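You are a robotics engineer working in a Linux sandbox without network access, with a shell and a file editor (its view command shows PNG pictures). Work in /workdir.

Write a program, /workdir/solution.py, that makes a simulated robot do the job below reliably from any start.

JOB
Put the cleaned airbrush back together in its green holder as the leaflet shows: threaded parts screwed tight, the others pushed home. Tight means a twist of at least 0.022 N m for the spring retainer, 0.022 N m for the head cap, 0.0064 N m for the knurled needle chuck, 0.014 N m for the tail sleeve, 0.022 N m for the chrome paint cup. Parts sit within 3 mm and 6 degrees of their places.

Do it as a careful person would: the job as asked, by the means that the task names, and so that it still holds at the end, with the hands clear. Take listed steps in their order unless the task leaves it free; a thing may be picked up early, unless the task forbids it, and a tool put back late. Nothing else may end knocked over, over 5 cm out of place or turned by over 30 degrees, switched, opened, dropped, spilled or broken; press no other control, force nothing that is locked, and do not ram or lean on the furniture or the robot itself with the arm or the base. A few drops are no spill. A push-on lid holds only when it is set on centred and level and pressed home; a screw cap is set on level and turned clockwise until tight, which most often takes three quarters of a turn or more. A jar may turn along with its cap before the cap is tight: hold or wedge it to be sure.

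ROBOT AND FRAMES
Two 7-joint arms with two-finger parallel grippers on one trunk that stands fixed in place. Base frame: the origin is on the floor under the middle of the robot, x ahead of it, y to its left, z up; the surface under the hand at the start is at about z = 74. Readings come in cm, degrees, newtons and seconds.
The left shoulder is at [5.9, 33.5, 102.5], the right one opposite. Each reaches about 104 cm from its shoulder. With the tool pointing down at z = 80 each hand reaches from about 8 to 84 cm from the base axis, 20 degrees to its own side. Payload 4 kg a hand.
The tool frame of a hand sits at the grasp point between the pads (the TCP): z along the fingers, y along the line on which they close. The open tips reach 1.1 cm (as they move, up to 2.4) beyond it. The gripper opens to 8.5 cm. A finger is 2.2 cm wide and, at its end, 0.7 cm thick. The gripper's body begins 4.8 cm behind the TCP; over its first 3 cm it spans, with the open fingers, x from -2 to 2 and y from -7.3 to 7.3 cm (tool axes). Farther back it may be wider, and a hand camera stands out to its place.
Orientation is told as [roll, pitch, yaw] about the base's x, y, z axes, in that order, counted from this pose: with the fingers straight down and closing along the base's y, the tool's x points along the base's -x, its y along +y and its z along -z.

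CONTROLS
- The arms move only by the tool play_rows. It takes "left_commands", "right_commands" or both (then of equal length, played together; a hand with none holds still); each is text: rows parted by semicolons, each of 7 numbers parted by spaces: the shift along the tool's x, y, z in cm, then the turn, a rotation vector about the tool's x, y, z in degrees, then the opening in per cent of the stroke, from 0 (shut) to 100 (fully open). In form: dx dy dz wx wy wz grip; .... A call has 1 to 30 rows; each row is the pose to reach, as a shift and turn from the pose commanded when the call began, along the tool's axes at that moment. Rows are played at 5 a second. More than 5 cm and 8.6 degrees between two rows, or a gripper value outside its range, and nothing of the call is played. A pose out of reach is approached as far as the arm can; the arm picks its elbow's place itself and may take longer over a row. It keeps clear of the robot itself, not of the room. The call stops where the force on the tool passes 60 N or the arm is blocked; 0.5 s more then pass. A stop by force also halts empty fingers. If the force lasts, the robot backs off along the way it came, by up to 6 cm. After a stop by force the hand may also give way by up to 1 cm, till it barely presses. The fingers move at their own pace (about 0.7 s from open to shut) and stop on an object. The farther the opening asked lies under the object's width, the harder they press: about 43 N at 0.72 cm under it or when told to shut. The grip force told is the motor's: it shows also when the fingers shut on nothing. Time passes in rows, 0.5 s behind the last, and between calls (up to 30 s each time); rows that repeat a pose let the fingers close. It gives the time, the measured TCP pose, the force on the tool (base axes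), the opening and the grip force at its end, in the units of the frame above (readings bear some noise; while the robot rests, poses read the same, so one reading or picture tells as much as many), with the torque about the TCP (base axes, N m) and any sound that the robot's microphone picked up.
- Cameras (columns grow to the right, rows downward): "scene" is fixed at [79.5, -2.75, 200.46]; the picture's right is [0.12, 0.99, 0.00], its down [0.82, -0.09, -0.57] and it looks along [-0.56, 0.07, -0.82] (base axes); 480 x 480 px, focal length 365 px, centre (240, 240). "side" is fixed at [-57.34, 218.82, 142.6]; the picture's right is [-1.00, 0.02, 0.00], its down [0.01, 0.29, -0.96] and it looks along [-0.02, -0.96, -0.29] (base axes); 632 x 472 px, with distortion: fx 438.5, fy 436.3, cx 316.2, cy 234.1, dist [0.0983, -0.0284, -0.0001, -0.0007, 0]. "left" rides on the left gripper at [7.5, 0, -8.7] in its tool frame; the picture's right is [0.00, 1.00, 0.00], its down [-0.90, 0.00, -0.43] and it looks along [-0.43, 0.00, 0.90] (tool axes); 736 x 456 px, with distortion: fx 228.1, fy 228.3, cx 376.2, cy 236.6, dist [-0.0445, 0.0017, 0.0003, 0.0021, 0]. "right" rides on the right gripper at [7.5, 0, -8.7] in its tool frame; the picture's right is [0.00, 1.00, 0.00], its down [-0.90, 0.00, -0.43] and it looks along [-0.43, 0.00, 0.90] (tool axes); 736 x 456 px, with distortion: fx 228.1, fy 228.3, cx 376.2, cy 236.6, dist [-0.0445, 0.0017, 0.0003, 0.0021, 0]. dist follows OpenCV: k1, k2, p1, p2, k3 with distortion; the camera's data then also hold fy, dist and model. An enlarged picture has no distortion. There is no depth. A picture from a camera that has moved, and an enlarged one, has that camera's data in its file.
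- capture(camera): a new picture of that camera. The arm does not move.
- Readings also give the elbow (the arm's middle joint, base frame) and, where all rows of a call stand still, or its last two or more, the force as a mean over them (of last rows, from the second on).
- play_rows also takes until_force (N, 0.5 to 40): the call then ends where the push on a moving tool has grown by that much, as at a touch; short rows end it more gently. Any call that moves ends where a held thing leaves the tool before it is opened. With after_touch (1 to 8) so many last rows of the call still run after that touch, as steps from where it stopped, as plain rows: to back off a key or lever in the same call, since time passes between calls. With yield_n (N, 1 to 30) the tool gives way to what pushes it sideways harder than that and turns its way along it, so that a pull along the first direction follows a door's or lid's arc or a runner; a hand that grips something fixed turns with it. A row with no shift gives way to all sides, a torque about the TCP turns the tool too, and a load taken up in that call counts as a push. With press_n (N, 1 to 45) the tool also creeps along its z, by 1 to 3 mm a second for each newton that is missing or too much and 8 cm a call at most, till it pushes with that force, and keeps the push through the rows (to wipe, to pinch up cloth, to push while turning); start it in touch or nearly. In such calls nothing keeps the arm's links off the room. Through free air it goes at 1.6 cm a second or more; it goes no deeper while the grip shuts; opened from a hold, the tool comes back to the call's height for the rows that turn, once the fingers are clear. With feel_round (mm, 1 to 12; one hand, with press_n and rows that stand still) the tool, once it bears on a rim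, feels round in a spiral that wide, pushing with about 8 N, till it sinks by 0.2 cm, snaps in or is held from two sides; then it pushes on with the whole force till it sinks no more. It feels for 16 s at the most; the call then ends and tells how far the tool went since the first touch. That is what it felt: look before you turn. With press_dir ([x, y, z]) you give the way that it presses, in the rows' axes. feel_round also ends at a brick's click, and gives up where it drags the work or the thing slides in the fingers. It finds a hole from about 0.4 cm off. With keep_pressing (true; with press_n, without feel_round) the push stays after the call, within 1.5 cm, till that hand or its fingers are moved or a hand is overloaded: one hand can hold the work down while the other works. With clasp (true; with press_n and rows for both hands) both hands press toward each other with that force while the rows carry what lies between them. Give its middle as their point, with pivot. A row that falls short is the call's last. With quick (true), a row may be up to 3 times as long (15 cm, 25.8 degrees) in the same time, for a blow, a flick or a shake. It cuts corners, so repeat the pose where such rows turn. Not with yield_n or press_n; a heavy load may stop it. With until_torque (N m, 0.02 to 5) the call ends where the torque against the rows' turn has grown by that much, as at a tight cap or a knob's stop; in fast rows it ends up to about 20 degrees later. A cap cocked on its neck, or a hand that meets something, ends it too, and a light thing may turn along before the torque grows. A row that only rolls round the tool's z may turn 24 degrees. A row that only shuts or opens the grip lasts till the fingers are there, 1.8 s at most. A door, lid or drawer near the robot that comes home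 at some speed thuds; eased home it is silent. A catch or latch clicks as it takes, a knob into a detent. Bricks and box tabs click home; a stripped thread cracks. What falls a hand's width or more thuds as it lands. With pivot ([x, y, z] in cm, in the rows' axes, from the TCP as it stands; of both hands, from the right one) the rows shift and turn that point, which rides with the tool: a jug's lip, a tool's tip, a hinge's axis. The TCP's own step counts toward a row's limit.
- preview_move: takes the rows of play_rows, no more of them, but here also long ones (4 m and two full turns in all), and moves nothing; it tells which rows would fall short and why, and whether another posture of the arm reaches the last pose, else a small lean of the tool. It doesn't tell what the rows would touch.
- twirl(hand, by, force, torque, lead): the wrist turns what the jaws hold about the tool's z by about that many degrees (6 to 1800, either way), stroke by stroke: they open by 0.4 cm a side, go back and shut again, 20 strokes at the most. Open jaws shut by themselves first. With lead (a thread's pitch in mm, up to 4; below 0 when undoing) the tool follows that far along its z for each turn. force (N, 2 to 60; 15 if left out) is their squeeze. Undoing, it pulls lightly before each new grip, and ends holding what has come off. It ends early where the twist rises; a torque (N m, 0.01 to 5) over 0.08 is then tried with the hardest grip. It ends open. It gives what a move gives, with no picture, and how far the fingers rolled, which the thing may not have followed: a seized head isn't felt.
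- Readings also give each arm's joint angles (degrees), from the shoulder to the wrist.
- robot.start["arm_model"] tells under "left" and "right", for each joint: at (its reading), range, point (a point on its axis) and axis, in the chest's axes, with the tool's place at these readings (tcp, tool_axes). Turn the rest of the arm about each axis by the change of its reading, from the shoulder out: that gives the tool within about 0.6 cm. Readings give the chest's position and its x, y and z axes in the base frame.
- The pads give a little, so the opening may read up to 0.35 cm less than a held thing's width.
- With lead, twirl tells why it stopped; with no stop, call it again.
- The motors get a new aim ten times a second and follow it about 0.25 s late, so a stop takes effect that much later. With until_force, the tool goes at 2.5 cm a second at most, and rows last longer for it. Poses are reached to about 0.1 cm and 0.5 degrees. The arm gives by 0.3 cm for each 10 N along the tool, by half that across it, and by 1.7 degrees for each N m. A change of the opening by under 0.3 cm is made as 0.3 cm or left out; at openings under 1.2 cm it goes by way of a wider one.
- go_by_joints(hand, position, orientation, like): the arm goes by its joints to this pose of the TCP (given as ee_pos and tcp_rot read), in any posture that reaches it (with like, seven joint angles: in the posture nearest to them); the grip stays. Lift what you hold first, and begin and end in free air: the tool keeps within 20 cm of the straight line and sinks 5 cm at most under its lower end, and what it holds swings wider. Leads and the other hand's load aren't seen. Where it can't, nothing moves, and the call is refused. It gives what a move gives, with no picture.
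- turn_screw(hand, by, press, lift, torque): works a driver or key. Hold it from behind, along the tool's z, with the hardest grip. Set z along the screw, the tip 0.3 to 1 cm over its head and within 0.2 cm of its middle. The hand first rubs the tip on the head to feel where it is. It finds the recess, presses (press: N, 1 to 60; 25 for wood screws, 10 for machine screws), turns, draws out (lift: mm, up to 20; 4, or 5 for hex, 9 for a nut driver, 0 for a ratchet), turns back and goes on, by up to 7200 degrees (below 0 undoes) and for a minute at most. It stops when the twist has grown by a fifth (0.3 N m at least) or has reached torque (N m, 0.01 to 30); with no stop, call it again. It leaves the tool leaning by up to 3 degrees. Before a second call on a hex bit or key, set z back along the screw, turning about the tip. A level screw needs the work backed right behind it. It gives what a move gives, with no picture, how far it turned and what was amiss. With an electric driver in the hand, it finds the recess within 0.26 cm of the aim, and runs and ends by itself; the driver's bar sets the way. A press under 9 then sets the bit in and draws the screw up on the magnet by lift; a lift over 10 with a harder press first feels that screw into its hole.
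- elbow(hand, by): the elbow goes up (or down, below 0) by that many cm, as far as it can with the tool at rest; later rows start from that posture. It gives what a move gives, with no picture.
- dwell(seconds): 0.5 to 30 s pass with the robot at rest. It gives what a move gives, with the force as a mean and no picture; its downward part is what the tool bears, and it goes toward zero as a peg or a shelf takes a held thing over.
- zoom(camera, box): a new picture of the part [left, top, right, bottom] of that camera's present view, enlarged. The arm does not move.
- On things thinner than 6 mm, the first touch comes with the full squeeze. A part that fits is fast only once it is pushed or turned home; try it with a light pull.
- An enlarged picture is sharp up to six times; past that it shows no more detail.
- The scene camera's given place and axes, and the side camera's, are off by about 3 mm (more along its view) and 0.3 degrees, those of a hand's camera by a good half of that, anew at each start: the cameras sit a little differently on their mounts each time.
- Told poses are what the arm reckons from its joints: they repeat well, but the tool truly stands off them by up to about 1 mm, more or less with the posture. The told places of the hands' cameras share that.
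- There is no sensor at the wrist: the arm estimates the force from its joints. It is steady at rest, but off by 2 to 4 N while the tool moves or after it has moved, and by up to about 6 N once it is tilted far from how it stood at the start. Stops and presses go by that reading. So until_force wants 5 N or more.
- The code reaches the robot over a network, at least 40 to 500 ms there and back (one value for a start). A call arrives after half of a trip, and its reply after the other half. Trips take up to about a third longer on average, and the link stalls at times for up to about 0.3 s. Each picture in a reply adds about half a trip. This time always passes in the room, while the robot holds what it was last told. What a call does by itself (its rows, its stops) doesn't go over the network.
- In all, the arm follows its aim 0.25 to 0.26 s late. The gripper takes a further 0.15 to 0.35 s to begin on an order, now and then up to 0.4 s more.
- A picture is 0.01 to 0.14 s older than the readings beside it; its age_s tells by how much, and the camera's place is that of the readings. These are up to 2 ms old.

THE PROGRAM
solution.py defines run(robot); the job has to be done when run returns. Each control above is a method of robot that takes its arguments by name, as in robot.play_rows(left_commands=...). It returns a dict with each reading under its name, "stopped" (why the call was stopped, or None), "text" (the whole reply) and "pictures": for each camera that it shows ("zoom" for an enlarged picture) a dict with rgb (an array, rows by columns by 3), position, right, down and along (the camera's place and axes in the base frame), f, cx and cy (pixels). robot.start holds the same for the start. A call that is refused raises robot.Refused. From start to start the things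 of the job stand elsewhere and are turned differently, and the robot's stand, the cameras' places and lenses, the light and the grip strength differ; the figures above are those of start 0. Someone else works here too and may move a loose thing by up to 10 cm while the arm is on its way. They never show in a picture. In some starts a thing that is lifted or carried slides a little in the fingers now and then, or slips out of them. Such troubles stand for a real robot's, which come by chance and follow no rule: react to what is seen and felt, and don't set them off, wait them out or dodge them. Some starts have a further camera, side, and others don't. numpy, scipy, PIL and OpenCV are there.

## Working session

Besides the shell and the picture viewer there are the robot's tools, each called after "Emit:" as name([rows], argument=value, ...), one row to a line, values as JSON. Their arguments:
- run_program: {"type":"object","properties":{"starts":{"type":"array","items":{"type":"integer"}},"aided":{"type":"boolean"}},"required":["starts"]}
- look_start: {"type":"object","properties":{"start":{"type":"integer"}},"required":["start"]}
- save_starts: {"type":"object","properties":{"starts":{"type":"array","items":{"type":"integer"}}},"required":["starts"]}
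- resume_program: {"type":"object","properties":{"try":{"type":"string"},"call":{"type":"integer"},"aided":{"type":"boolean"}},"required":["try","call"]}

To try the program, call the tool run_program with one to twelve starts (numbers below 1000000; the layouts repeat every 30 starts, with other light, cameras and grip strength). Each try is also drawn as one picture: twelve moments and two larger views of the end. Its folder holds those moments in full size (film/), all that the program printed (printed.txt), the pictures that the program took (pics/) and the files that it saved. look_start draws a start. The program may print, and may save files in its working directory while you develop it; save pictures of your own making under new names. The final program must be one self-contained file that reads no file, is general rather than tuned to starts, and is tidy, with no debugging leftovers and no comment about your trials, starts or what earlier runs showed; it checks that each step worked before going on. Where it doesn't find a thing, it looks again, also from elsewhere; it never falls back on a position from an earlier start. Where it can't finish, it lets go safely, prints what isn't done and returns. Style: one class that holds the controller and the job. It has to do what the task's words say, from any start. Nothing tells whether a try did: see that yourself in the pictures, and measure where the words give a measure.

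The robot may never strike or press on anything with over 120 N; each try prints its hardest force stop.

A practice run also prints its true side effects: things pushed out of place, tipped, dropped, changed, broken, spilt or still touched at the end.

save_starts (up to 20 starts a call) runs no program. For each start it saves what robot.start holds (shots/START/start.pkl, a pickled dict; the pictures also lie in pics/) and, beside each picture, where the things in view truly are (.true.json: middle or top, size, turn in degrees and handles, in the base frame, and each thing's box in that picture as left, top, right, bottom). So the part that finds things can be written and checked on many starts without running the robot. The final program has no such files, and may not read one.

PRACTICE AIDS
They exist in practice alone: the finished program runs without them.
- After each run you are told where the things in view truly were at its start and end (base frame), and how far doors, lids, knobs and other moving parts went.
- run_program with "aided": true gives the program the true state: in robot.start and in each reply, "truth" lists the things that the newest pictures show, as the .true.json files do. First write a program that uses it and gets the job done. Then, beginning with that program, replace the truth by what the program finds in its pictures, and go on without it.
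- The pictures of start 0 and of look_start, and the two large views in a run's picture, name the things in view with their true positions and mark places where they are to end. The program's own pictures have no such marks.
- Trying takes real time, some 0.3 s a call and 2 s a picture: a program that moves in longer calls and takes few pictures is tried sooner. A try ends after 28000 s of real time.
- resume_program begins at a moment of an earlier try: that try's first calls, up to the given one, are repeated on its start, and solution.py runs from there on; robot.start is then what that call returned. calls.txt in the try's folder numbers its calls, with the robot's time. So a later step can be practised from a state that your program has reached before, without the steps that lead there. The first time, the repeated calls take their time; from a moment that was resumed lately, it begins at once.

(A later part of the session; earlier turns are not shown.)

```bash
cd /workdir && cat src/40_handling.py
```

```text
    # ------------------------------------------------------------------ handling
    # A grip is a pose of the tool together with the width that the fingers meet there.

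    def obstacles(self, hand, without):
        other = OTHER[hand]
        near = self.steadying == other or self.held(other) == without
        hand_there = placed(fingers(self.width(other)) + HAND_BODY, *self.pose(other)) if near else []
        on_table = without in self.loose and skin(placed(MODELS[without], *self.loose[without]))[:, 2].min() < BOARD_TOP - 0.5
        return skin(self.scenery(without) + hand_there + placed(BOARD, *self.board) * on_table, 0.4)

    def room(self, obstacles, place, axes, opening):
        """How far a hand at this pose stays from things, from what they stand on and from the leaflet."""
        local = (obstacles - place) @ axes
        gaps = [np.linalg.norm(np.maximum(np.abs(local - piece["at"]) - piece["half"], 0), axis=1).min()
                for piece in fingers(opening) + HAND_BODY]
        corners = place + BODY_CORNERS @ axes.T
        u, _, height = self.board_place(corners).T
        return min(*gaps, (corners[:, 2] - self.ground(corners)).min(), (LEAFLET_FOOT + LEAFLET_LEAN * height - u).min())

    @staticmethod
    def opening_for(width):
        return min(STROKE, max(1.5, width + 1.1))

    @staticmethod
    def grip_distance(grip, other):
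        return np.linalg.norm(grip[1] - other[1]) + 0.2 * np.linalg.norm(grip[0] - other[0])

    def best_grip(self, hands, name, grips, then=lambda hand, place, axes: 0):
        """The hand and the grip with the most room and the easiest postures; then gives the cost of what follows."""
        options = []
        for hand in hands:
            obstacles = self.obstacles(hand, name)
            for grip in grips:
                place, axes, width = grip
                room = min(self.room(obstacles, place - axes[:, 2] * back, axes, self.opening_for(width)) for back in (0, 2, 4))
                if room > 0.15:
                    cost = self.best_posture(hand, place, axes)[0] + self.best_posture(hand, self.over(hand, place, axes), axes)[0]
                    cost += 6 * max(0, 1.2 - room) + (1 + axes[2, 2]) * 10 + self.crossing(hand, place)
                    cost += 8 * sum(self.grip_distance(grip, failed) < 0.7 for failed in self.failed_grips)
                    if cost < np.inf:
                        options.append((cost + then(hand, place, axes), hand, grip))
        cost, hand, grip = min(options, key=lambda option: option[0], default=(np.inf, None, None))
        return (hand, grip) if cost < np.inf else (None, None)

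    def stands_up(self, name):
        return angle_between(self.loose[name][1][:, 2], Z) < 45

    def grips_from_behind(self, name, height):
        at, axes = self.loose[name]
        back, width = axes[:, 2], girth(name, height + 0.15, height + 5)
        spins = range(0, 360, 90 if name == "nozzle" and self.on_stand(name) else 15)
        return [(at + back * (height + tip_reach(width)), turn(back, spin) @ frame(-back, -self.board[1][:, 0]), width) for spin in spins]

    def grips_across(self, name, reach):
        """Grips from above on a part that lies, with the pads reaching that far from its leading end."""
        at, axes = self.loose[name]
        back, width = axes[:, 2], girth(name, reach - 2.2, reach)
        end = at + back * reach
        if back[2] < -0.85:
            return [(end - back * tip_reach(width), turn(back, spin) @ frame(back, -X), width) for spin in range(0, 360, 15)]
        side = unit(np.cross(Z, back))
        grips = [(end - back * tip_reach(width), frame(back, sign * Z), width) for sign in (1, -1) if back[2] < -0.5]
        for lean in (0, -15, 15, -30, 30):
            z = turn(side, lean) @ -Z
            x = frame(z, back)[:, 0]
            tip = end - 1.1 * x + 0.9 * z
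            corners = tip + lattice(np.array([1.1 * x, (self.opening_for(width) / 2 + 0.7) * side]), (1, 1))
            tip += z * max(0, (self.ground(corners) - 0.15 + min(0.2, width / 5) - corners[:, 2]).max()) / z[2]
            if abs(z @ back) < 0.65 and (tip - end + 0.3 * back) @ z > min(0.35, 0.45 * width):
                grips += [(tip - z * tip_reach(width), frame(z, sign * x), width) for sign in (1, -1)]
        return grips

    def grips_anywhere(self, name):
        """Grips that will do for moving a part: across it or end to end, leaning far enough to reach under things."""
        at, axes = self.loose[name]
        points, grips = at + skin(MODELS[name], 0.1) @ axes.T, []
        if abs(axes[2, 2]) > 0.95:
            ways = [turn(Z, spin) @ X for spin in range(0, 180, 30)]
        else:
            ways = frame(Z, axes[:, 2]).T[int(length_of(name) > 3):2]
        for way in ways:
            along = np.cross(Z, way)
            low, high = (points @ along).min() - 0.7, (points @ along).max() + 0.7
            for station in np.linspace(low, high, 2 * int(np.sqrt(high - low)) + 1):
                under = points[np.abs(points @ along - station) < 1.1]
                width = np.ptp(under @ way)
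                middle = station * along + ((under @ way).min() + width / 2) * way
                middle[2] = max(self.ground(under).min() + 0.05, under[:, 2].min() - 0.3)
                for lean in (0, -25, 25, -45, 45, -55, 55):
                    z = turn(way, lean) @ -Z
                    x = np.cross(way, z)
                    tip = middle + 1.1 * x * np.sign(np.round(x[2], 3))
                    grips += [(tip - z * tip_reach(width), frame(z, sign * x), width) for sign in (1, -1)]
        return grips

    def look_round(self, hand, point, swing=38, times=6):
        """Two pictures of a point, with the hand rolled to either side."""
        axes, views = self.aim[hand][1], []
        rolled = SIDE[hand] * self.joints(hand)[6]
        middle = np.clip(rolled, swing - 160, 160 - swing) - rolled
        for roll in (middle - swing, middle + swing):
            self.move(hand, axes=axes @ turn(Z, roll), rest=2)
            views.append(self.look(hand, point, times))
        self.move(hand, axes=axes)
        return views

    def locate(self, name, views, near=None, closely=False):
        """Renews a thing's pose from close views (the needle's near a point). It counts as lost if they don't show it.

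        A last look, from so closely that other things may hide it, only trims the pose.
        """
        at, axes = self.loose[name]
        views = self.among(views, at, self.scenery(name))
        if name in ("holder", "barrel"):
            shifts, turns = [X, Y, 0.35 * Z], [4 * Z]
        elif self.on_stand(name):
            shifts, turns = [0.8 * X, 0.8 * Y, 0.35 * Z], []
        else:
            shifts, turns = [0.8 * X, 0.8 * Y, 0.6 * Z], across(axes[:, 2], 14)
            views = self.without_borders(views)
        tool = views[0]["tools"][views[0]["hand"]][1]
        if closely:
            shifts, turns = 0.3 * tool.T[:2], []
        if name == "needle":
            views = [dict(view, near=(near, 3.0)) for view in views]
            shifts, turns = (shifts[1:] if closely else across(axes[:, 2], 0.8)), np.array(turns) / 5
        at, axes, score = self.fit(views, self.model(name), at, axes, shifts, turns)
        if score < CLEAR[name] * (0.7 if closely else 1):
            if closely:
                return
            self.give_up_place(name, f"the {name} is not where it was")
        points = skin(placed(MODELS[name], at, axes), 0.1)
        gap = (points[:, 2] - self.ground(points)).min()
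        if name in PARTS and name != "needle" and len(turns) and abs(gap) < 0.45:
            at, axes, _ = self.fit(views, PARTS[name], at - gap * Z, axes, [0.35 * X, 0.35 * Y], turns / 4)
        if name in PARTS and angle_between(axes[:, 2], Z) < 5:
            at, axes = at + (axes[:, 2] - Z) * length_of(name) / 2, UPRIGHT
        self.loose[name] = at, axes

    def close_in(self, hand, name, grip, grips):
        """Looks at a thing from two sides, puts the open fingers round it and looks again. Gives the grip's width."""
        place, axes, width = grip
        tips = place + axes[:, 2] * tip_reach(width)
        outside = skin(placed(self.model(name), *self.loose[name]))
        obstacles, above = self.obstacles(hand, name), ((tips - outside) @ axes[:, 2]).max() + 2.0
        for more in range(6):
            hover = place - axes[:, 2] * (above + more)
            if min(self.room(obstacles, hover, axes @ turn(Z, roll), self.opening_for(width)) for roll in (-38, 38)) > 0.2:
                break
        self.reach(hand, hover - axes[:, 2] * 5 * (axes[2, 2] > -0.5), axes)
        self.move(hand, hover, opening=self.opening_for(width), step=1.5)
        middle = tips if name == "needle" else (outside.min(axis=0) + outside.max(axis=0)) / 2
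        times = 6 if name in PARTS else 3
        thin = width < 0.5 and axes[2, 2] < -0.8 and outside[:, 2].min() < self.ground(tips) + 0.3 and not self.stands_up(name)
        self.locate(name, self.look_round(hand, middle, times=times), tips)

        def renewed():
            place, axes, width = min(grips(), key=lambda option: self.grip_distance(option, grip), default=grip)
            return place + 0.3 * Z * thin, axes, width

        place, axes, width = renewed()
        self.move(hand, place + axes[:, 2] * ((hover - place) @ axes[:, 2]), axes, rest=1)
        if self.move(hand, place, step=0.5, until_force=12):
            del self.loose[name]
            raise Trouble(f"the fingers meet something at the {name}")
        self.settle(hand, place, within=0.1)
        self.locate(name, [self.look(hand, middle, times)], tips, closely=True)
        place, axes, width = renewed()
        self.settle(hand, place, axes)
        if thin:
            self.touch_down(hand, 5.0 if name == "needle" else 2.0)
        return width

    def touch_down(self, hand, push):
        """Lowers the finger tips till they bear on the ground, so that they get round something thin."""
        self.shift(hand, -0.08 * Z, rest=2)
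        free = self.force(hand)[2]
        for _ in range(10):
            self.shift(hand, -0.08 * Z, rest=2)
            if self.force(hand)[2] - free > push:
                break

    def squeeze(self, hand, name, width, anyhow=False):
        """Shuts the fingers on a thing. Tells whether it is as wide as it should be; if not, only anyhow they keep it."""
        self.move(hand, opening=0, rest=2)
        found = self.width(hand)
        proper = 0.8 * width - 0.03 < found < width + 0.15
        if not proper and not (anyhow and found > 0.08):
            self.set_opening(hand, self.opening_for(width))
            raise (Trouble if found > 0.08 else Missed)(f"the fingers meet {found:.2f} cm on the {name}, not {width:.2f}")
        return proper

    def grasp(self, hand, name, grip, grips):
        """Takes hold of a thing. Tells whether the grip is as planned: a part that lies loose is kept in any grip."""
        self.release_barrel(hand)
        anyhow = name in PARTS and not self.on_stand(name) and not self.hand_with(name)
        try:
            proper = self.squeeze(hand, name, self.close_in(hand, name, grip, grips), anyhow)
        except Trouble as trouble:
            self.failed_grips.append(grip)
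            if isinstance(trouble, Missed):
                self.give_up_place(name, str(trouble))
            raise
        at, axes = within(self.pose(hand), self.loose.pop(name))
        across_fingers = abs(axes[1, 2]) > 0.3 or name == "barrel"
        self.holding[hand] = name, (at * [1, across_fingers, 1], axes), self.width(hand)
        return proper

    def lift(self, hand, height, step=0.3):
        self.shift(hand, height * Z, step=step, rest=1)

    def let_go(self, hand, back):
        """Opens the fingers and draws the hand back along itself."""
        self.set_opening(hand, self.opening_for(self.width(hand)))
        self.holding[hand] = None
        self.shift(hand, -back * self.aim[hand][1][:, 2], step=0.8)

    def swing_to(self, hand, place, degrees=0.0):
        """Carries a thing level to a place, turning it about the upright by that much."""
        start, axes = self.aim[hand]
        count = int(max(np.linalg.norm(place - start) / 1.2, abs(degrees) / 6)) + 1
        shares = np.arange(1, count + 1) / count
        self.play(hand, [(start + (place - start) * share, turn(Z, degrees * share) @ axes) for share in shares])

    def moved_to(self, name, pose, spot, degrees=0.0):
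        """A thing's pose once it is turned that far about the upright and rests with its middle at a spot of the board."""
        axes = turn(Z, degrees) @ pose[1]
        points = skin(MODELS[name]) @ axes.T
        middle = (points.min(axis=0) + points.max(axis=0)) / 2
        return self.on_board(*spot) - [*middle[:2], points[:, 2].min()], axes

    def free_spots(self, name, spots):
        others = self.board_place(skin(self.scenery(name)))[:, :2]
        return [spot for spot in spots if np.linalg.norm(others - spot, axis=1).min() > 4.5]

    def carry(self, name, grips, spots, degrees=lambda axes: 0.0):
        """Moves a thing to the first of these spots that one hand reaches; degrees gives its turn from its axes."""
        pose = self.loose[name]
        middle = skin(placed(MODELS[name], *pose)).mean(axis=0)
        for spot in spots:
            goal = self.moved_to(name, pose, spot, degrees(pose[1]))

            def then(hand, place, axes):
                end = joined(goal, within(pose, (place, axes)))
                cost = self.best_posture(hand, *end)[0] + abs(heading(end[1][:, 0]) - heading(axes[:, 0])) / 60
                return cost + self.crossing(hand, end[0]) / 3 + 2 * abs((middle - place) @ axes[:, 0])

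            hand, grip = self.best_grip([hand for hand in HANDS if not self.held(hand)], name, grips(), then)
            if hand:
                break
        else:
            self.give_up_place(name, f"no hand can move the {name}")
        self.make_way(hand, grip[0], goal[0])
        self.grasp(hand, name, grip, grips)
        if grip[1][2, 2] > -0.95:
            self.shift(hand, -6 * grip[1][:, 2], step=0.4)
        self.put_down(hand, spot, degrees(self.held_pose(hand)[1]))

    def put_down(self, hand, spot, degrees=0.0):
        """Takes what a hand holds across the board and then along it, just clear of things, and sets it down."""
        name, start = self.held(hand), self.aim[hand][0]
        goal = self.moved_to(name, self.held_pose(hand), spot, degrees)
        end = joined(goal, undone(self.holding[hand][1]))[0]
        turning = min(degrees + np.array([-360, 0, 360]), key=lambda by: abs(SIDE[hand] * self.joints(hand)[6] - by))
        corner = self.on_board(self.board_place(end)[0], self.board_place(start)[1])[:2]
        path = np.r_[np.linspace(start[:2], corner, 20), np.linspace(corner, end[:2], 20)]
        others = skin(self.scenery(name))
        near = spatial.distance.cdist(others[:, :2], path).min(axis=1) < np.where(name == "holder", 4.3, 5.5)
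        near |= np.linalg.norm(others[:, :2] - corner, axis=1) < 7.2
        height = max(start[2], end[2] + others[near, 2].max(initial=BOARD_TOP) - BOARD_TOP + 1.0)
        self.lift(hand, height - start[2])
        self.swing_to(hand, np.r_[corner, height])
        self.swing_to(hand, np.r_[corner, height], turning)
        self.swing_to(hand, np.r_[end[:2], height])
        self.move(hand, end + 0.6 * Z, step=0.6, rest=1)
        self.move(hand, end - 0.3 * Z, step=0.1, until_force=7)
        self.loose[name] = np.r_[self.held_pose(hand)[0][:2], goal[0][2]], goal[1]
        self.let_go(hand, 7 if name == "holder" else 4)

    def put_elsewhere(self, name, spots):
        def grips():
            if self.stands_up(name):
                return self.grips_from_behind(name, GRIPS[name][0])
            return self.grips_across(name, 3.6 if name == "cup" else GRIPS[name][1])

        def any_grips():
            return self.grips_anywhere(name)

        def usable():
            return next((kind for kind in (grips, any_grips) if self.best_grip(HANDS, name, kind())[0]), None)

        at, (holder, axes) = self.loose[name][0], self.loose["holder"]
        if not usable() and 0 < np.max(np.abs((at - holder) @ axes)[:2] - FOOT_SIZE[:2] / 2) < 5 and "cup" not in self.short:
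            self.move_holder(self.loading_place(holder), axes[:, 1])
        self.carry(name, usable() or grips, self.free_spots(name, spots))

    @staticmethod
    def passing_height(name, held, width):
        """How near to a part's leading end other fingers come while these hold it by its front."""
        pad = lattice(np.array([1.1 * X, 2 * Z]), (11, 20)) + (tip_reach(width) - 2) * Z
        local = (pad - held[0]) @ held[1]
        covered = local[np.hypot(local[:, 0], local[:, 1]) < 1.15, 2].max()
        return max(FIRST_NEEDLE_GRIP if name == "needle" else GRIPS[name][0], covered + 0.1)

    def passing(self, giver, name, held, width, spare=0.0):
        """The best way to hold a part out for the other hand: its cost and the giver's pose."""
        taker, options = OTHER[giver], []
        back, height = SIDE[taker] * Y, self.passing_height(name, held, width)
        if height > length_of(name) - 0.33 - spare:
            return np.inf, None
        obstacles, level = skin(self.scenery(name), 0.4), frame(-back, Z)
        for u, above in ((-2, 15), (5, 15), (-2, 20)):
            at = self.on_board(u, 0, above)
            take = at + back * (height + 2.4)
            if min(self.room(obstacles, take + back * step, level, 3) for step in (0, 8)) < 2.2:
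                continue
            for roll in range(0, 360, 30):
                give = joined((at, turn(back, roll) @ frame(back, Z)), undone(held))
                if give[1][2, 2] > 0.1 or (cost := self.best_posture(giver, *give)[0]) == np.inf:
                    continue
                body = skin(placed(HAND_BODY, *give), 0.4)
                rooms = [self.room(body, take + back * step, level @ turn(Z, swing), 3) for step, swing in ((0, 0), (2.5, -40), (2.5, 40))]
                if min(*rooms, self.room(obstacles, *give, 3)) > 0.7 + 2.5 * spare:
                    options.append((cost + self.best_posture(taker, take, level, 40)[0] + above / 4 + 10 * height, give))
        return min(options, key=lambda option: option[0], default=(np.inf, None))

    def hand_over(self, giver):
        """Holds a part out by its front, and the other hand takes it from behind."""
        taker, name = OTHER[giver], self.held(giver)
        cost, give = self.passing(giver, *self.holding[giver])
        if cost == np.inf:
            self.back_off(giver, keep=False)
            raise Trouble(f"the hands can't pass the {name}")
        self.step_aside(taker)
        self.reach(giver, *give)
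        self.loose[name] = self.held_pose(giver)
        height = self.passing_height(*self.holding[giver])

        def grips():
            if angle_between(self.loose[name][1][:, 2], SIDE[taker] * Y) > 12:
                self.holding[giver] = name, within(self.pose(giver), self.loose[name]), self.width(giver)
                raise Trouble(f"the {name} has turned in the fingers")
            place, axes, width = self.grips_from_behind(name, height)[0]
            return [(place, frame(axes[:, 2], Z), width)]

        self.grasp(taker, name, grips()[0], grips)
        self.let_go(giver, 4)
        self.shift(taker, 4 * SIDE[taker] * Y, step=1.0)
        self.step_aside(giver)

    def pick_up(self, name, hands):
        """Lifts a part: from behind with one of these hands if it stands, else by its front with the other one."""
        if self.stands_up(name):
            pickers = hands

            def grips():
                return self.grips_from_behind(name, FIRST_NEEDLE_GRIP if name == "needle" else GRIPS[name][0])
        else:
            pickers = [OTHER[hand] for hand in hands]

            def grips():
                return self.grips_across(name, GRIPS[name][1])

        def then(hand, place, axes):
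            held, grip_width = within((place, axes), self.loose[name]), grips()[0][2]
            return 0 if held[1][2, 2] < -0.9 else self.passing(hand, name, held, grip_width, 0.12)[0]

        hand, grip = self.best_grip(pickers, name, grips(), then)
        if not hand:
            self.put_elsewhere(name, SPARE_PLACES)
            del self.loose[name]
            raise Trouble(f"the {name} had to be moved first")
        other = OTHER[hand]
        if self.steadying != other or not self.on_stand(name) or np.linalg.norm((self.aim[other][0] - grip[0])[:2]) < 22:
            self.make_way(hand, grip[0])
        proper = self.grasp(hand, name, grip, grips)
        self.lift(hand, 5.5 if name == "needle" else 2.0, 0.25)
        if not proper:
            self.back_off(hand, keep=False)
            raise Trouble(f"the {name} sat badly in the fingers")
        return hand

    def take(self, name, hands):
        """Gets a part into one of these hands, held from behind. Gives that hand."""
        hand = self.hand_with(name) or self.pick_up(name, hands)
        if self.holding[hand][1][1][2, 2] < -0.8:
            return hand
        self.hand_over(hand)
        return OTHER[hand]
```

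```bash
cd /workdir && cat src/60_parts.py
```

```text
    # ------------------------------------------------------------ fitting a part

    def agreeing(self, view, model, hiding=()):
        """The view, shifted so that it shows a model just where that is taken to be."""
        middle = view["near"][0] if "near" in view else np.mean([piece["at"] for piece in model], axis=0)
        seen = dict(view, hiding=view["hiding"] + list(hiding))
        at, _, score = self.fit([seen], placed(model, -middle), middle, UPRIGHT, across(middle - view["place"], 0.55))
        if score < 0.25:
            raise Trouble("a camera doesn't show the airbrush clearly")
        return dict(view, place=view["place"] + middle - at)

    def measure_held(self, hand, views, shifts, turns):
        """Renews how a thing sits in the fingers."""
        name, pose, width = self.holding[hand]
        local = []
        for view in views:
            back = undone(view["tools"][hand])
            place, axes = joined(back, (view["place"], view["axes"]))
            local.append({key: value for key, value in view.items() if key != "near"}
                         | dict(place=place, axes=axes, hiding=placed(view["hiding"], *back)))
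        fits = []
        for share in (0.25, 1, 2.5):
            if share <= 1 or score < CLEAR[name] + 0.1:
                fits.append(self.fit(local, MODELS[name], *pose, min(share, 1.4) * np.array(shifts), share * np.array(turns)))
            at, axes, score = max(fits, key=lambda found: found[2] - 0.12 * np.linalg.norm(found[0] - pose[0]))
        if name in PARTS and np.radians(angle_between(axes[:, 2], -Z)) * length_of(name) < 0.08:
            at, axes, _ = self.fit(local, MODELS[name], at, frame(-Z, X), np.eye(3) * 0.15)
        if score < 0.7 * CLEAR[name]:
            raise Trouble(f"the {name} doesn't show in the fingers")
        self.holding[hand] = name, (at, axes), width

    def seat_pose(self, name, short=0.0):
        return joined(self.barrel, self.seat(name, short))

    def working_axes(self, hand, name):
        out = self.seat_pose(name)[1][:, 2]
        return frame(-out, Z if out[2] < 0.5 else turn(Z, 15 * SIDE[hand]) @ self.barrel[1][:, 1] * SIDE[hand])

    def tool_for(self, hand, name, short, roll=0.0):
        """The pose of the tool that holds a part in line with its seat, that far short of it, and the wrist off the table."""
        at, axes = self.holding[hand][1]
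        lead = np.maximum(-axes[:, 2], [-0.05 if SEATS[name][1][1] else -1, -1, -1])
        tool = self.working_axes(hand, name) @ turn(Z, roll) @ frame(lead, X).T
        return self.seat_pose(name, short)[0] - tool @ at, tool

    def held_short(self, hand, name):
        at, axes = self.seat_pose(name)
        return (self.held_pose(hand)[0] - at) @ axes[:, 2]

    def approach_seat(self, hand, place, axes):
        level = axes[2, 2] > -0.5
        self.reach(hand, self.drawn_back(hand, place + (2 * Z - 2 * axes[:, 2]) * level, axes), axes, 45)
        self.move(hand, place, step=1.2)

    def view_of_seat(self, hand, point):
        """An enlarged picture of a point on the airbrush, which the holder may hide in part."""
        picture = self.look(hand, point, 4.5 if hand == self.steadying else 6)
        return self.among([picture], point, placed(HOLDER, *self.loose["holder"]))[0]

    def sight(self, hand, name, poses, point):
        """Looks at a part at a point by its seat, from these poses of its hand and with the other hand's camera.

        The first camera renews the barrel's place, and the other one is brought to agree. Gives the views of both.
        """
        other, own, watched, parts = OTHER[hand], [], [], []
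        mouth = self.seat(name, SEATS[name][2])[0]
        mark = self.barrel[0] + self.barrel[1] @ np.maximum(mouth, TUBE_END)
        for pose in poses:
            self.move(hand, *pose, rest=2)
            parts.append(placed(PARTS[name], *self.held_pose(hand), False) if self.held(hand) else [])
            own.append(self.view_of_seat(hand, (point + mark) / 2))
            watched.append(self.view_of_seat(other, point))
        at, axes, score = self.fit([dict(seen, near=(mark, 3.6), hiding=seen["hiding"] + part) for seen, part in zip(own, parts)],
                                   self.airbrush(), *self.barrel, np.eye(3) * 0.5)
        if score < 0.25:
            raise Trouble(f"the seat of the {name} doesn't show")
        self.barrel, rest = (at, axes), placed(self.airbrush(without=name), at, axes)
        part = parts[-1] or placed(PARTS[name], *self.seat_pose(name, self.short[name]), False)
        seen = dict(self.view_of_seat(other, mark - 0.8 * self.seat_pose(name)[1][:, 2]), near=(mark, 3.6))
        self.watch_error = self.agreeing(seen, rest, part)["place"] - seen["place"]
        return self.among(own, mark, rest), self.among([dict(seen, place=seen["place"] + self.watch_error) for seen in watched], mark, rest)

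    @staticmethod
    def sight_rolls(hand, name):
        """How a hand rolls to see a seat from two sides; a level one keeps its knuckles off the stands."""
        return (-38, 38) if SEATS[name][1][2] else (45 * SIDE[hand], -25 * SIDE[hand])

    def line_up(self, hand, name):
        """Holds a part before its seat and measures both. A part that hangs too far askew is laid down."""
        short = SEATS[name][2] + (1.3 if name == "needle" else 2.0)
        self.approach_seat(hand, *self.tool_for(hand, name, short))
        poses = [self.tool_for(hand, name, short, roll) for roll in self.sight_rolls(hand, name)]
        own, watched = self.sight(hand, name, poses, self.seat_pose(name, short + (2.0 if name == "needle" else -0.3))[0])
        self.measure_held(hand, own[:1] + watched, [0.7 * X, 0.15 * Y, 0.8 * Z], [min(14, 60 / length_of(name)) * Y])
        lined = joined(self.tool_for(hand, name, short), self.holding[hand][1])
        if angle_between(lined[1][:, 2], self.seat_pose(name)[1][:, 2]) > 7:
            self.back_off(hand, keep=False)
            raise Trouble(f"the {name} hung askew in the fingers")

    def creep(self, hand, name, goal, limit, free):
        """Moves a part in, step by step, till it is only that short or pushes that hard. Gives its push."""
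        out = self.seat_pose(name)[1][:, 2]
        push = (self.force(hand) - free) @ out
        sliding = True
        while push < limit and (ahead := self.held_short(hand, name) - goal) > 0.04:
            if sliding and push < 2 and 0.5 < ahead < SEATS[name][2] - goal - 0.3:
                sliding = not self.shift(hand, -out * (ahead - 0.15), step=0.08, until_force=5)
            self.shift(hand, -out * min(0.25 if sliding else 0.15, ahead + 0.03, 0.06 + (limit - push) * 0.035), step=0.1, rest=2)
            push = (self.force(hand) - free) @ out
            if "leant on" in self.now["text"]:
                raise Trouble(f"the {hand} arm touches something")
        return push

    def nearest_in_this_grip(self, hand, name):
        """How short of its seat a part stands when the finger tips reach the barrel."""
        return GRIPS[name][0] - 0.12 - (self.holding[hand][1][0][2] - tip_reach(self.width(hand)))

    def wring(self, hand):
        place, axes = self.aim[hand]
        self.play(hand, [(place, axes @ turn(Z, roll)) for roll in (8, 8, 0, -8, -8, 0) * 3 + (0, 0)])

    def slide_in(self, hand, name, goal, free, feel):
        """Moves a part in with a light push. Tells whether it gets as far as the goal.

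        Where the part drags, it is wrung; where it bears on the rim, it may feel round once for the hole.
        """
        shorts = []
        while self.creep(hand, name, goal, 7.5 if shorts else 5, free) >= 5 and self.held_short(hand, name) > goal + 0.15:
            shorts.append(self.held_short(hand, name))
            if shorts[-1] > SEATS[name][2] - 0.25:
                if len(shorts) > 1 or not feel:
                    return False
                self.move(hand, rest=3, press_n=8, feel_round=2)
                if self.held_short(hand, name) < min(shorts[-1] - 0.2, goal + 0.3):
                    break
            elif len(shorts) > 3 and shorts[-3] - shorts[-1] < 0.06:
                return False
            else:
                self.wring(hand)
        return True

    def come_near(self, hand, name, gap, roll=0.0):
        """Brings a part to that gap before the mouth of its seat. Gives the force that the hand reads there, in free air."""
        self.settle(hand, *self.tool_for(hand, name, SEATS[name][2] + gap + 0.25, roll), within=0.035, step=0.5)
        self.shift(hand, -0.25 * self.seat_pose(name)[1][:, 2], step=0.1, rest=3)
        return self.force(hand)

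    def enter(self, hand, name):
        """Brings a part into its seat. Gives the force read in free air."""
        if name == "nozzle":
            return self.turn_in(hand, name)
        free = self.come_near(hand, name, 0.3)
        self.work_in(hand, name, free)
        return free

    def turn_in(self, hand, name):
        """Offers a part that fits its bore only at some turns at one roll after another, and looks whether it is in."""
        for feel in (False, True):
            for roll in (0, 22, -22, 45):
                free = self.come_near(hand, name, 0.45, roll * SIDE[hand])
                self.creep(hand, name, 0.3, 5, free)
                if feel and self.held_short(hand, name) > SEATS[name][2]:
                    self.move(hand, rest=3, press_n=8, feel_round=2)
                self.short[name] = self.held_short(hand, name)
                self.measure_short(hand, name)
                if self.short[name] < SEATS[name][2] + 0.05:
                    return free
                del self.short[name]
                self.shift(hand, 0.6 * self.seat_pose(name)[1][:, 2], step=0.2)
        raise Trouble(f"the {name} doesn't go in")

    def work_in(self, hand, name, free):
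        """Slides a part in most of the way; where it catches on a rim, tries a little to each side."""
        goal = max(0.3, self.nearest_in_this_grip(hand, name) + 0.2)
        out, line = self.seat_pose(name)[1][:, 2], self.aim[hand][0]
        sides = across(out)
        tries = [(radius * np.array([np.cos(t), np.sin(t)])) @ sides for radius, count in ((0.09, 6), (0.18, 10))
                 for t in np.arange(count) * 2 * np.pi / count]
        for count, offset in enumerate(tries):
            if self.slide_in(hand, name, goal, free, feel=name != "needle" and count % 7 == 0):
                self.short[name] = self.held_short(hand, name)
                return
            inside_by = SEATS[name][2] - self.held_short(hand, name)
            place = self.aim[hand][0] + (0.65 + inside_by * (0 < inside_by < 1)) * out
            self.move(hand, place, step=0.2)
            self.move(hand, line + out * ((place - line) @ out) + offset, rest=2)
        self.move(hand, *self.tool_for(hand, name, SEATS[name][2] + 1.5), step=0.3)
        self.short.pop(name, None)
        raise Trouble(f"the {name} doesn't go in")

    def push_home(self, hand, name, free, hardest):
        """Pushes a part till it snaps in, wringing it a little as the push grows. The barrel yields to the push."""
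        nearest = self.nearest_in_this_grip(hand, name)
        if nearest > 0.25:
            self.creep(hand, name, nearest + 0.2, 12, free)
        elif name == "spring":
            self.creep(hand, name, 0.0, 4, free)
        else:
            for limit in range(9, hardest + 1, 3):
                push = self.creep(hand, name, -0.1 - 0.02 * limit, limit, free)
                if not self.snapped:
                    self.wring(hand)
                if self.snapped:
                    break
            self.shift(hand, -self.aim[hand][1][:, 2] * 0.03 * push, rest=1)

    def screw_tight(self, hand, name, free):
        """Turns a part in strokes of the fingers till its twist has twice risen to what it needs."""
        self.creep(hand, name, 0.0, 4, free)
        axes, stops = self.working_axes(hand, name), 0
        self.holding[hand] = None
        self.move(hand, self.pose(hand)[0], opening=self.width(hand) + 0.8)
        for _ in range(28):
            self.move(hand, axes=axes @ turn(Z, -40))
            text = self.call("twirl", hand=hand, by=80, force=12, torque=TWISTS[name], lead=0.7)["text"]
            self.aim[hand], self.opening[hand] = self.pose(hand), self.width(hand)
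            stops = stops + 1 if "twist at the wrist rose" in text else 0
            if stops == 2 or "hold nothing" in text:
                break
        self.move(hand, axes=axes)
        return stops == 2

    def behind(self, hand, name, roll=0.0):
        """The pose of the tool with its tips a little behind a part that is on the barrel."""
        return self.seat_pose(name, self.short[name] + length_of(name) + 3.6)[0], self.working_axes(hand, name) @ turn(Z, roll)

    def plainest_point(self, name):
        """The point of a part on the barrel that is best looked at."""
        return self.seat_pose(name, self.short[name] + max(length_of(name) - 1.5, min(length_of(name), 1.0)))[0]

    def measure_short(self, hand, name):
        """Measures in the other hand's camera how far a part stands short of its seat; it counts as lost if it isn't there."""
        self.short[name] = max(self.short[name], 0.2)
        point, (at, axes) = self.plainest_point(name), self.seat_pose(name, self.short[name] + 0.2)
        view = self.view_of_seat(OTHER[hand], point)
        views = self.among([dict(view, place=view["place"] + self.watch_error, near=(point, 3.0))], at,
                           placed(self.airbrush(without=name), *self.barrel))
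        aside = unit(np.cross(axes[:, 2], point - view["place"])) * (0.2 if self.steadying else 0.5)
        skew = unit(point - view["place"]) * min(6, 12 / length_of(name))
        found, _, score = self.fit(views, PARTS[name], at, axes, [0.55 * axes[:, 2], aside], [skew])
        if score < 0.27:
            del self.short[name]
            raise Trouble(f"the {name} isn't on the barrel")
        self.short[name] = max(-0.1, (found - self.seat_pose(name)[0]) @ axes[:, 2])

    def grip_again(self, hand, name):
        """Takes a part that is on the barrel by the grip in which it goes all the way home."""
        at, axes = self.seat_pose(name, self.short[name])
        height = LAST_GRIPS.get(name, GRIPS[name][0])
        width = girth(name, height + 0.15, 20)
        place, tool = at + axes[:, 2] * (height + tip_reach(width)), self.working_axes(hand, name)
        self.set_opening(hand, self.opening_for(width))
        self.settle(hand, place, tool, step=0.5)
        free = self.force(hand)
        try:
            self.squeeze(hand, name, width)
        except Missed:
            del self.short[name]
            raise
        self.holding[hand] = name, within(self.pose(hand), (at, axes)), self.width(hand)
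        return free

    def fit_part(self, name):
        out = SEATS[name][1]
        hands = HANDS if out[2] else ["left" if out[1] > 0 else "right"]
        hand = hands[-1] if name in self.short else self.take(name, hands)
        self.rise(hand)
        if np.linalg.norm((self.aim[hand][0] - self.barrel_seat()[0])[:2]) < 22 and self.steadying != OTHER[hand]:
            self.step_aside(hand, 34 if hand == "left" else 10)
        if out[2]:
            self.watch(OTHER[hand], name)
        else:
            self.steady_barrel(OTHER[hand])
        if name in self.short:
            self.approach_seat(hand, *self.behind(hand, name))
            self.sight(hand, name, [self.behind(hand, name, roll) for roll in self.sight_rolls(hand, name)], self.plainest_point(name))
            if self.short[name] < 1.5:
                self.measure_short(hand, name)
        else:
            self.line_up(hand, name)
            self.snapped = False
            free = self.enter(hand, name)
        for hardest in (18, 24, 30, 36, 45):
            if not self.held(hand):
                free = self.grip_again(hand, name)
                if self.short[name] > 1.0:
                    self.work_in(hand, name, free)
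            if name in TWISTS:
                tight = self.screw_tight(hand, name, free)
            else:
                self.push_home(hand, name, free, hardest)
            self.short[name] = max(0.0, self.held_short(hand, name)) if self.held(hand) else 0.0
            self.let_go(hand, (self.aim[hand][0] - self.behind(hand, name)[0]) @ self.aim[hand][1][:, 2])
            if self.short[name] < 1.5:
                self.measure_short(hand, name)
            fast = tight if name in TWISTS else self.snapped or name == "spring" or (hardest >= 30 and self.short[name] < 0.15)
            if fast and self.short[name] < (0.75 if name == "spring" else 0.45):
                self.short[name] = 0.0
                self.move(hand, self.aim[hand][0] - 3 * self.aim[hand][1][:, 2], self.working_axes(hand, name), step=1.5)
                return
        raise Trouble(f"the {name} doesn't go home")
```

```bash
cd /workdir && cat dev/t_id.py && cat dev/t_drop.py && cat dev/t_c.py && cat dev/off.py && cat /tmp/L.sh && cat dev/ed.py && for r in 050 053 055 057 058 059; do n=$(ls -d runs/${r}_* 2>/dev/null | wc -l); f=$(ls -d runs/${r}_* | head -1); echo $r $n $(grep "== state" $f/log.txt | tail -1 | cut -c1-80); done
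```

```text
exec(open('/workdir/dev/off.py').read())
import re
C = [('059_start0', 50, 'trigger', 278), ('059_start2', 41, 'trigger', 207), ('059_start10', 51, 'chuck', 340), ('059_start9', 52, 'chuck', 369), ('059_start9', 69, 'spring', 742), ('059_start6', 70, 'tube', 683)]
if len(sys.argv) > 1:
    C = []
    for d in sorted(glob.glob('runs/059_start*')):
        lost = None; L = open(d + '/log.txt').read().split('\n')
        for i, l in enumerate(L):
            if ' DROP ' in l: lost = l.split()[2]
            if 'RECOVERED' in l or 'hand_over' in l: lost = None
            m = re.match(r' *#(\d+) fit(\d+) locate s\S+ by \[.*?\] \[(.*?)\]', l)
            if m and lost in sys.argv[1].split(',') and 'locate ' + lost in L[i - 1] and any(abs(float(x)) > 0 for x in m[3].split()): C.append((d[5:], int(m[2]), lost, int(m[1])))
    C = C[::int(sys.argv[2])]
for run, n, name, call in C:
    k = max(int(f.split('_')[-1][:-4]) for f in glob.glob(f'runs/{run}/state_*.pkl') if int(f.split('_')[-1][:-4]) <= call)
    J.__dict__.update(pickle.load(open(f'runs/{run}/state_{k}.pkl', 'rb'))); J.loose.pop(name, None)
    V, model, at, axes, a, kw, r = loadfit(run, n); mid = at + axes[:, 2] * length_of(name) / 2
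    tr = [re.search(r'true (\[.*?\]) y(\S+) t(\S+)', l) for l in open(f'runs/{run}/log.txt') if 'true [' in l and int(l.split()[0][1:]) <= call and ('-> ' + name + ' s') in l][-1]
    spot = np.r_[mid[:2] + [0.5, -0.4], BOARD_TOP]; t = time.time()
    V = [J.unexplained({k: v for k, v in view.items() if k != 'near'}) for view in V]
    O = sorted(J.identify(name, V, spot, spot + 40 * Z), key=lambda o: -o[2])
    print(run[9:], n, name, 'old %.2f' % r[2], 'near' if np.linalg.norm(np.array(eval(tr[1])) - mid) < 2 else 'EMPTY', tr[1], 't' + tr[3], '|', *['%.2f %s;' % (o[2], J.mid(name, o[1])) for o in O[:2]], '%.0fs' % (time.time() - t), flush=True)
exec(open('/workdir/dev/off.py').read())
import collections
rng = np.random.default_rng(int(sys.argv[3]) if len(sys.argv) > 3 else 0)
S = pickle.load(open('runs/058_start8/state_158.pkl','rb'))
class Got(Exception): pass
class K(AirbrushJob):
    def __init__(s): s.__dict__.update(J.__dict__); s.__dict__.update(pickle.loads(pickle.dumps(S))); s.ev = []
    def pose(s, h): return s.aim[h]
    def step_aside(s, *a): pass
    def grasp(s, hand, name, grip, grips):
        if sys._getframe(1).f_code.co_name == 'pick_up': raise Got
        s.holding[hand] = name, within(grip[:2], s.loose.pop(name)), grip[2]; s.aim[hand] = grip[:2]; s.ev.append(name[:2] + '%.0f' % angle_between(grip[1][:, 2], -Z))
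    def shift(s, *a, **k): pass
    def put_down(s, hand, spot, degrees=0.0):
        name = s.held(hand); s.loose[name] = s.moved_to(name, s.held_pose(hand), spot, degrees); s.holding[hand] = None
    def find(s, *names): s.loose.update({n: s.true[n] for n in names})
    def give_up_place(s, name, t): s.true[name] = s.loose[name]; super().give_up_place(name, t)
order = list(SEATS)
def scene(name):
    j = K(); j.steadying = None; d = np.array([rng.uniform(-2, 15), rng.uniform(-10, 10), 0]); j.true = {}
    j.board = j.board[0] + d, j.board[1]; j.loose = {n: (p + d, a) for n, (p, a) in j.loose.items()}; j.barrel = j.barrel[0] + d, j.barrel[1]; j.table_edge += d[0]
    for h in HANDS: j.aim[h] = j.on_board(0, 40 * SIDE[h], 31), TOOL_DOWN
    for n in order[:order.index(name)]: j.loose.pop(n); j.short[n] = 0; j.done.append(n)
    j.loose.pop(name); return j
if __name__ == '__main__':
  for name in sys.argv[1].split(','):
    res = collections.Counter(); t0 = time.time(); bad = []
    for k in range(int(sys.argv[2])):
        j = scene(name); out = SEATS[name][1]; hands = HANDS if out[2] else ["left" if out[1] > 0 else "right"]
        home = np.array(STANDS[name][0][:2]) if name in STANDS else np.array([4., rng.choice([-28, 28])])
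        goal = np.array(WORK_PLACE) + [0, SEATS[name][0][1] + out[1] * 7]
        while True:
            spot = home + (goal - home) * rng.uniform(0, 1) + rng.normal(0, 3, 2); tilt = rng.choice([t for t in RESTING_TILTS[name] if 60 < t < 120 or name in ('lid', 'cup')])
            axes = turn(Z, rng.uniform(0, 360)) @ turn(Y, tilt); a, x = j.moved_to(name, (0, axes), spot); g = j.ground(j.on_board(*spot)); a = a + (g - BOARD_TOP) * Z
            pts = a + skin(MODELS[name], 0.1) @ x.T
            if spot[0] > -18 and not np.any([inside(p, pts) for p in j.scenery()]) and (pts[:, 2] - j.ground(pts)).min() > -0.05: break
        j.loose[name] = a, x; last = ''
        for count in range(5):
            try: j.set_up(); j.pick_up(name, hands)
            except Got: res['ok' + ''.join(' ' + e for e in j.ev)] += 1; break
            except Trouble as t: last = str(t)[:16]
        else: res['FAIL'] += 1; bad.append('%.1f,%.1f t%d h%.0f %s %s' % (*spot, tilt, heading(x[:, 2]), {74.0: 'table', 74.9: 'board'}.get(float(g), 'foot'), j.ev[:3]))
    print(name, dict(res), '%.1fs' % ((time.time() - t0) / (k + 1)), *bad, sep='\n    ' if 0 else ' ; ', flush=True)
exec(open('/workdir/dev/off.py').read())
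S = pickle.load(open('runs/059_start14/state_279.pkl','rb')); J.__dict__.update(S); J.pose = lambda h: J.aim[h]
print(J.steadying, J.board_place(J.loose['cup'][0]), J.loose['cup'][1][:,2], J.free_spots('cup', SPARE_PLACES), J.board_place(J.loose['lid'][0]))
for tag, G in (('across', J.grips_across('cup', GRIPS['cup'][1])), ('3.6', J.grips_across('cup', 3.6)), ('mid', J.grips_on_middle('cup'))):
    for h in HANDS:
        ob = J.obstacles(h, 'cup')
        print(tag, h, [('%.0f %.2f %.0f' % (angle_between(a[:,2], -Z), min(J.room(ob, p - a[:,2]*b, a, J.opening_for(w)) for b in (0,2,4)), min(99, J.best_posture(h, p, a)[0]))) for p, a, w in G])
V, model, at, axes, a, k, r = loadfit('059_start0', 50)
T = np.array([43.3, 1.6, 75.4])
ims = []
for v in V:
    ims.append(rect(v, at, axes[:, 2], -0.3, 2.4, r=0.9, ppc=250))
cv2.imwrite('v/a.png', np.hstack(ims))
import glob, os, sys
os.chdir('/workdir'); sys.path.insert(0, 'dev')
exec(''.join(open(f).read() for f in sorted(glob.glob('src/[0-8]*.py')) + ['dev/consts.py', 'dev/dbg.py']))
from mont import mont
J = Dev(types.SimpleNamespace(start=pickle.load(open('shots/0/start.pkl', 'rb'))))
def load(f):
    v, T, P = pickle.load(open(f + '.pkl', 'rb'))
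    if 'place' not in v: v = J.as_view('left', v); T = {t['name']: t for t in T}
    return v, T, P
def ray(v, px): return unit(v['axes'] @ np.r_[(np.array(px, float) - v['centre']) / v['focal'], 1])
def circles(v, base, axis, prof, scale=2, box=None, col=(0, 0, 255)):
    im = cv2.resize(v['rgb'][:, :, ::-1], None, fx=scale, fy=scale, interpolation=cv2.INTER_CUBIC); A = frame(axis, [0.3, 0.5, 0.81])
    t = np.radians(np.arange(0, 360, 10))
    for h, r in prof:
        for p in J.project(v, np.array(base) + A[:, 2] * h + r * (np.outer(np.cos(t), A[:, 0]) + np.outer(np.sin(t), A[:, 1]))):
            cv2.circle(im, tuple(int(round((x + .5) * scale - .5)) for x in p), 1, col, -1)
    return im if box is None else im[box[1] * scale:box[3] * scale, box[0] * scale:box[2] * scale]
def rect(v, base, axis, h0, h1, r=1.0, ppc=200, grid=0.5):
    """picture laid on the plane through the axis that faces the camera; axis runs to the right"""
    axis = unit(axis); base = np.array(base, float); side = unit(np.cross(axis, v['place'] - base))
    hs = np.arange(h0, h1, 1 / ppc); rs = np.arange(-r, r, 1 / ppc)
    P = base + hs[None, :, None] * axis + rs[:, None, None] * side
    im = cv2.remap(v['rgb'][:, :, ::-1], J.project(v, P).astype(np.float32), None, cv2.INTER_CUBIC)
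    for h in np.arange(np.ceil(h0 / .1) * .1, h1, .1):
        big = abs(h / grid - round(h / grid)) < 1e-3; x = int((h - h0) * ppc)
        cv2.line(im, (x, 0), (x, 14 if big else 6), (0, 255, 255)); cv2.line(im, (x, len(rs)), (x, len(rs) - (14 if big else 6)), (0, 255, 255))
        if big:
            cv2.putText(im, '%.1f' % h, (x - 10, 26), 0, .4, (0, 255, 255))
            for q in np.arange(-np.floor(r / .1) * .1, r, .1): cv2.circle(im, (x, int((q + r) * ppc)), 2 if abs(q / .5 - round(q / .5)) < 1e-3 else 1, (0, 0, 255), -1)
    return im
def overlay(v, model, scale=2, around=None, size=(360, 360), pixels=5):
    im = cv2.resize(v['rgb'][:, :, ::-1], None, fx=scale, fy=scale, interpolation=cv2.INTER_CUBIC)
    pts, ang = J.drawing(v, model + v.get('hiding', []), pixels); sp = (J.project(v, pts) + .5) * scale - .5
    for p in sp: cv2.circle(im, tuple(int(round(x)) for x in p), 1, (0, 0, 255), -1)
    c = (sp.min(0) + sp.max(0)) / 2 if around is None else (J.project(v, around) + .5) * scale
    return cv2.getRectSubPix(im, size, tuple(map(float, c))) if size else im
def tru(T, name): return [t for n, t in T.items() if name in n][0]
def loadfit(run, n):
    V, model, at, axes, a, k, r = pickle.loads(zlib.decompress(open(f'runs/{run}/fit{n}.pkz', 'rb').read()))
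    return [dict(v, rgb=cv2.imdecode(v['rgb'], 1)) for v in V], model, at, axes, a, k, r
def show(V, model, at, axes, size=380):
    out = []
    for v in V:
        pts, _ = J.drawing(v, placed(model, at, axes), 6); sp = J.project(v, pts if len(pts) else at[None]); span = max(np.ptp(sp, axis=0).max() * 1.3, 130); sc = size / span; c = (sp.min(0) + sp.max(0)) / 2
        M = np.array([[sc, 0, size / 2 - c[0] * sc], [0, sc, size / 2 - c[1] * sc]]); im = cv2.warpAffine(v['rgb'][:, :, ::-1], M, (size, size), flags=cv2.INTER_CUBIC if sc > 1 else cv2.INTER_AREA)
        for p in J.project(v, J.drawing(v, placed(model, at, axes), 7 / sc)[0]): cv2.circle(im, tuple(int(round(x)) for x in M @ [*p, 1]), 1, (0, 0, 255), -1)
        out.append(im)
    return out
L () 
{ 
    awk -v a=$2 -v b=$3 '{s=$0; sub(/^ */,"",s); n=substr(s,2)+0; if(n>=a&&n<=b) print s}' runs/059_start$1/log.txt | grep -v "== state" | cut -c1-${4:-150}
}
F () 
{ 
    echo "== $1 $2";
    L $1 $3 $4 | grep -e "-> $2 s\|TROUBLE" -e "-> \[.*true" | sed 's/TROUBLE \(.\{30\}\).*/T \1/; s/  */ /g; s/-> //' | awk '/ true /{t=$0; sub(/.* true /,"",t); sub(/ true .*/,""); if(t!=lt){print $0 " TRUE " t; lt=t} else print; next} {print}' | awk '!/ s0\.[0-2]/' | head -${5:-9} | tr '\n' '|';
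    echo
}
G () 
{ 
    L $1 $2 $3 ${4:-200} | grep -v "recognise\|none at\|s0\.[0-3]\|recover\|set_up\|move_holder\|fit_part\|take \|pick_up\|fit[0-9]"
}
def sub(p,a,b):
    import glob
    p=glob.glob('/workdir/src/%s*'%p)[0] if '/' not in p else p
    s=open(p).read(); assert s.count(a)==1,(p,a,s.count(a)); open(p,'w').write(s.replace(a,b))
050 1 #472 == state end real 2270 cpu 74 sim 1018
053 4 #288 == state end real 887 cpu 71 sim 589 [9.52, 17.6, 141.5] [8.9, -18.41, 141.
055 12 #878 == state end real 4702 cpu 318 sim 1559 [20.01, 6.9, 132.4] [38.99, -48.1,
057 12 #1552 == state end real 8400 cpu 353 sim 3011 [4.9, -3.79, 123.0] [21.01, -22.1,
058 12 #838 == state end real 3302 cpu 112 sim 1228 [44.61, 46.78, 111.92] [10.2, -7.99
059 12 #1369 == state end real 3501 cpu 468 sim 2176 [11.1, 14.8, 140.09] [11.63, -15.3
```

```bash
cd /workdir && cat src/05_shapes.py; for r in $(seq -w 030 059); do n=$(ls -d runs/${r}_* 2>/dev/null | wc -l); f=$(ls -d runs/${r}_* 2>/dev/null| head -1); echo $r $n $(grep -s "== state" $f/log.txt | tail -1 | sed 's/\[.*//' | cut -c1-80); done
```

```text
# ------------------------------------------------------------------------ shapes
# A model is a list of pieces in a thing's own axes. A turned piece is given by
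# its section, as (height, radius) corners; a block by its middle and its size.

def turned(section, at=(0, 0, 0), along=Z, drawn=True):
    section = np.array(section, float)
    low = section[:, 0].min()
    solid = np.zeros((round(np.ptp(section[:, 0]) * 100) + 3, round(section[:, 1].max() * 100) + 3), np.uint8)
    cv2.fillPoly(solid, [np.round((section - [low, 0])[:, ::-1] * 100 + [0, 1]).astype(np.int32)], 1)
    solid = cv2.erode(solid, np.ones((3, 3), np.uint8), borderType=cv2.BORDER_REPLICATE)
    axes = frame(along, X if abs(along[0]) < 0.9 else Y)
    return dict(section=section, solid=solid, low=low, at=np.array(at, float), axes=axes, drawn=drawn)


def block(at, size, drawn=True):
    return dict(half=np.array(size) / 2, at=np.array(at, float), axes=UPRIGHT, drawn=drawn)


def placed(model, at, axes=UPRIGHT, drawn=True):
    """The model as it stands in a wider frame."""
    return [dict(piece, at=at + axes @ piece["at"], axes=axes @ piece["axes"], drawn=piece["drawn"] and drawn)
            for piece in model]


def inside(piece, points):
    local = (points - piece["at"]) @ piece["axes"]
    if "half" in piece:
        return np.all(np.abs(local) < piece["half"] - 0.015, axis=-1)
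    rows, columns = piece["solid"].shape
    row = np.clip(np.round((local[..., 2] - piece["low"]) * 100 + 1), 0, rows - 1).astype(int)
    column = np.minimum(np.round(np.hypot(local[..., 0], local[..., 1]) * 100), columns - 1).astype(int)
    return piece["solid"][row, column] > 0


def dotted(start, end, spacing):
    count = int(round(np.linalg.norm(end - start) / spacing))
    shares = (np.arange(count)[:, None] + 0.5) / max(count, 1)
    return start + (end - start) * shares, np.tile(end - start, (count, 1))


def piece_edges(piece, eye, spacing):
    """Points on the rims and outlines of a piece, and the ways they run."""
    lines, axes = [], piece["axes"]
    if "half" in piece:
        for k in range(3):
            for signs in ((1, 1, 1), (1, 1, -1), (1, -1, 1), (1, -1, -1)):
                end = piece["half"] * np.roll(signs, k)
                lines.append(dotted(end * np.roll((-1, 1, 1), k), end, spacing))
    else:
        axes = frame(axes[:, 2], eye - piece["at"] + 1e-4)
        aside, _, above = (eye - piece["at"]) @ axes
        section = piece["section"]
        for (h0, r0), (h1, r1) in zip(section, section[1:]):
            cosine = (r0 + (r1 - r0) / (h1 - h0) * (above - h0)) / aside if h1 > h0 else 1
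            for sine in np.sqrt(max(0, 1 - cosine ** 2)) * np.array([-1, 1]) if abs(cosine) < 0.97 else []:
                lines.append(dotted(np.array([r0 * cosine, r0 * sine, h0]), np.array([r1 * cosine, r1 * sine, h1]), spacing))
        for before, (h, r), after in zip(section, section[1:], [*section[2:], section[1]]):
            if r > 0 and angle_between(np.array([h, r]) - before, after - [h, r]) > 42:
                t = np.linspace(0, 2 * np.pi, max(8, int(2 * np.pi * r / spacing)), endpoint=False)
                lines.append((np.c_[r * np.cos(t), r * np.sin(t), np.full_like(t, h)], np.c_[-np.sin(t), np.cos(t), 0 * t]))
    points, ways = (np.concatenate(column) for column in zip(*lines))
    return piece["at"] + points @ axes.T, ways @ axes.T / np.linalg.norm(ways, axis=1, keepdims=True)


def visible_edges(model, eye, spacing):
    edges = [piece_edges(piece, eye, spacing) for piece in model if piece["drawn"]]
    points, ways = (np.concatenate(column) for column in zip(*edges))
    sight = (eye - points) / np.linalg.norm(eye - points, axis=1, keepdims=True)
    probes = points[:, None] + sight[:, None] * np.geomspace(0.04, 12, 44)[:, None]
    seen = ~np.any([inside(piece, probes).any(axis=1) for piece in model], axis=0)
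    return points[seen], ways[seen]


def skin(model, spacing=0.3):
    """Points spread over the outside of a model."""
    eyes = [20 * unit(way) for way in ((1, 0, 0.1), (0, 1, 0.1), (0.1, 0, 1))]
    return np.concatenate([piece_edges(piece, piece["at"] + eye, spacing)[0] for piece in model for eye in eyes])

030 1
031 1
032 1
033 1
034 1
035 1
036 1
037 1
038 1
039 1
040 1
041 1
042 1
043 1
044 3
045 7
046 3
047 1 #83 == state end real 170 cpu 31 sim 189
048 1 #101 == state end real 50 cpu 4 sim 228
049 1
050 1 #472 == state end real 2270 cpu 74 sim 1018
051 4
052 1
053 4 #288 == state end real 887 cpu 71 sim 589
054 10 #794 == state end real 4263 cpu 175 sim 1573
055 12 #878 == state end real 4702 cpu 318 sim 1559
056 12 #479 == state end real 2015 cpu 79 sim 955
057 12 #1552 == state end real 8400 cpu 353 sim 3011
058 12 #838 == state end real 3302 cpu 112 sim 1228
059 12 #1369 == state end real 3501 cpu 468 sim 2176
```

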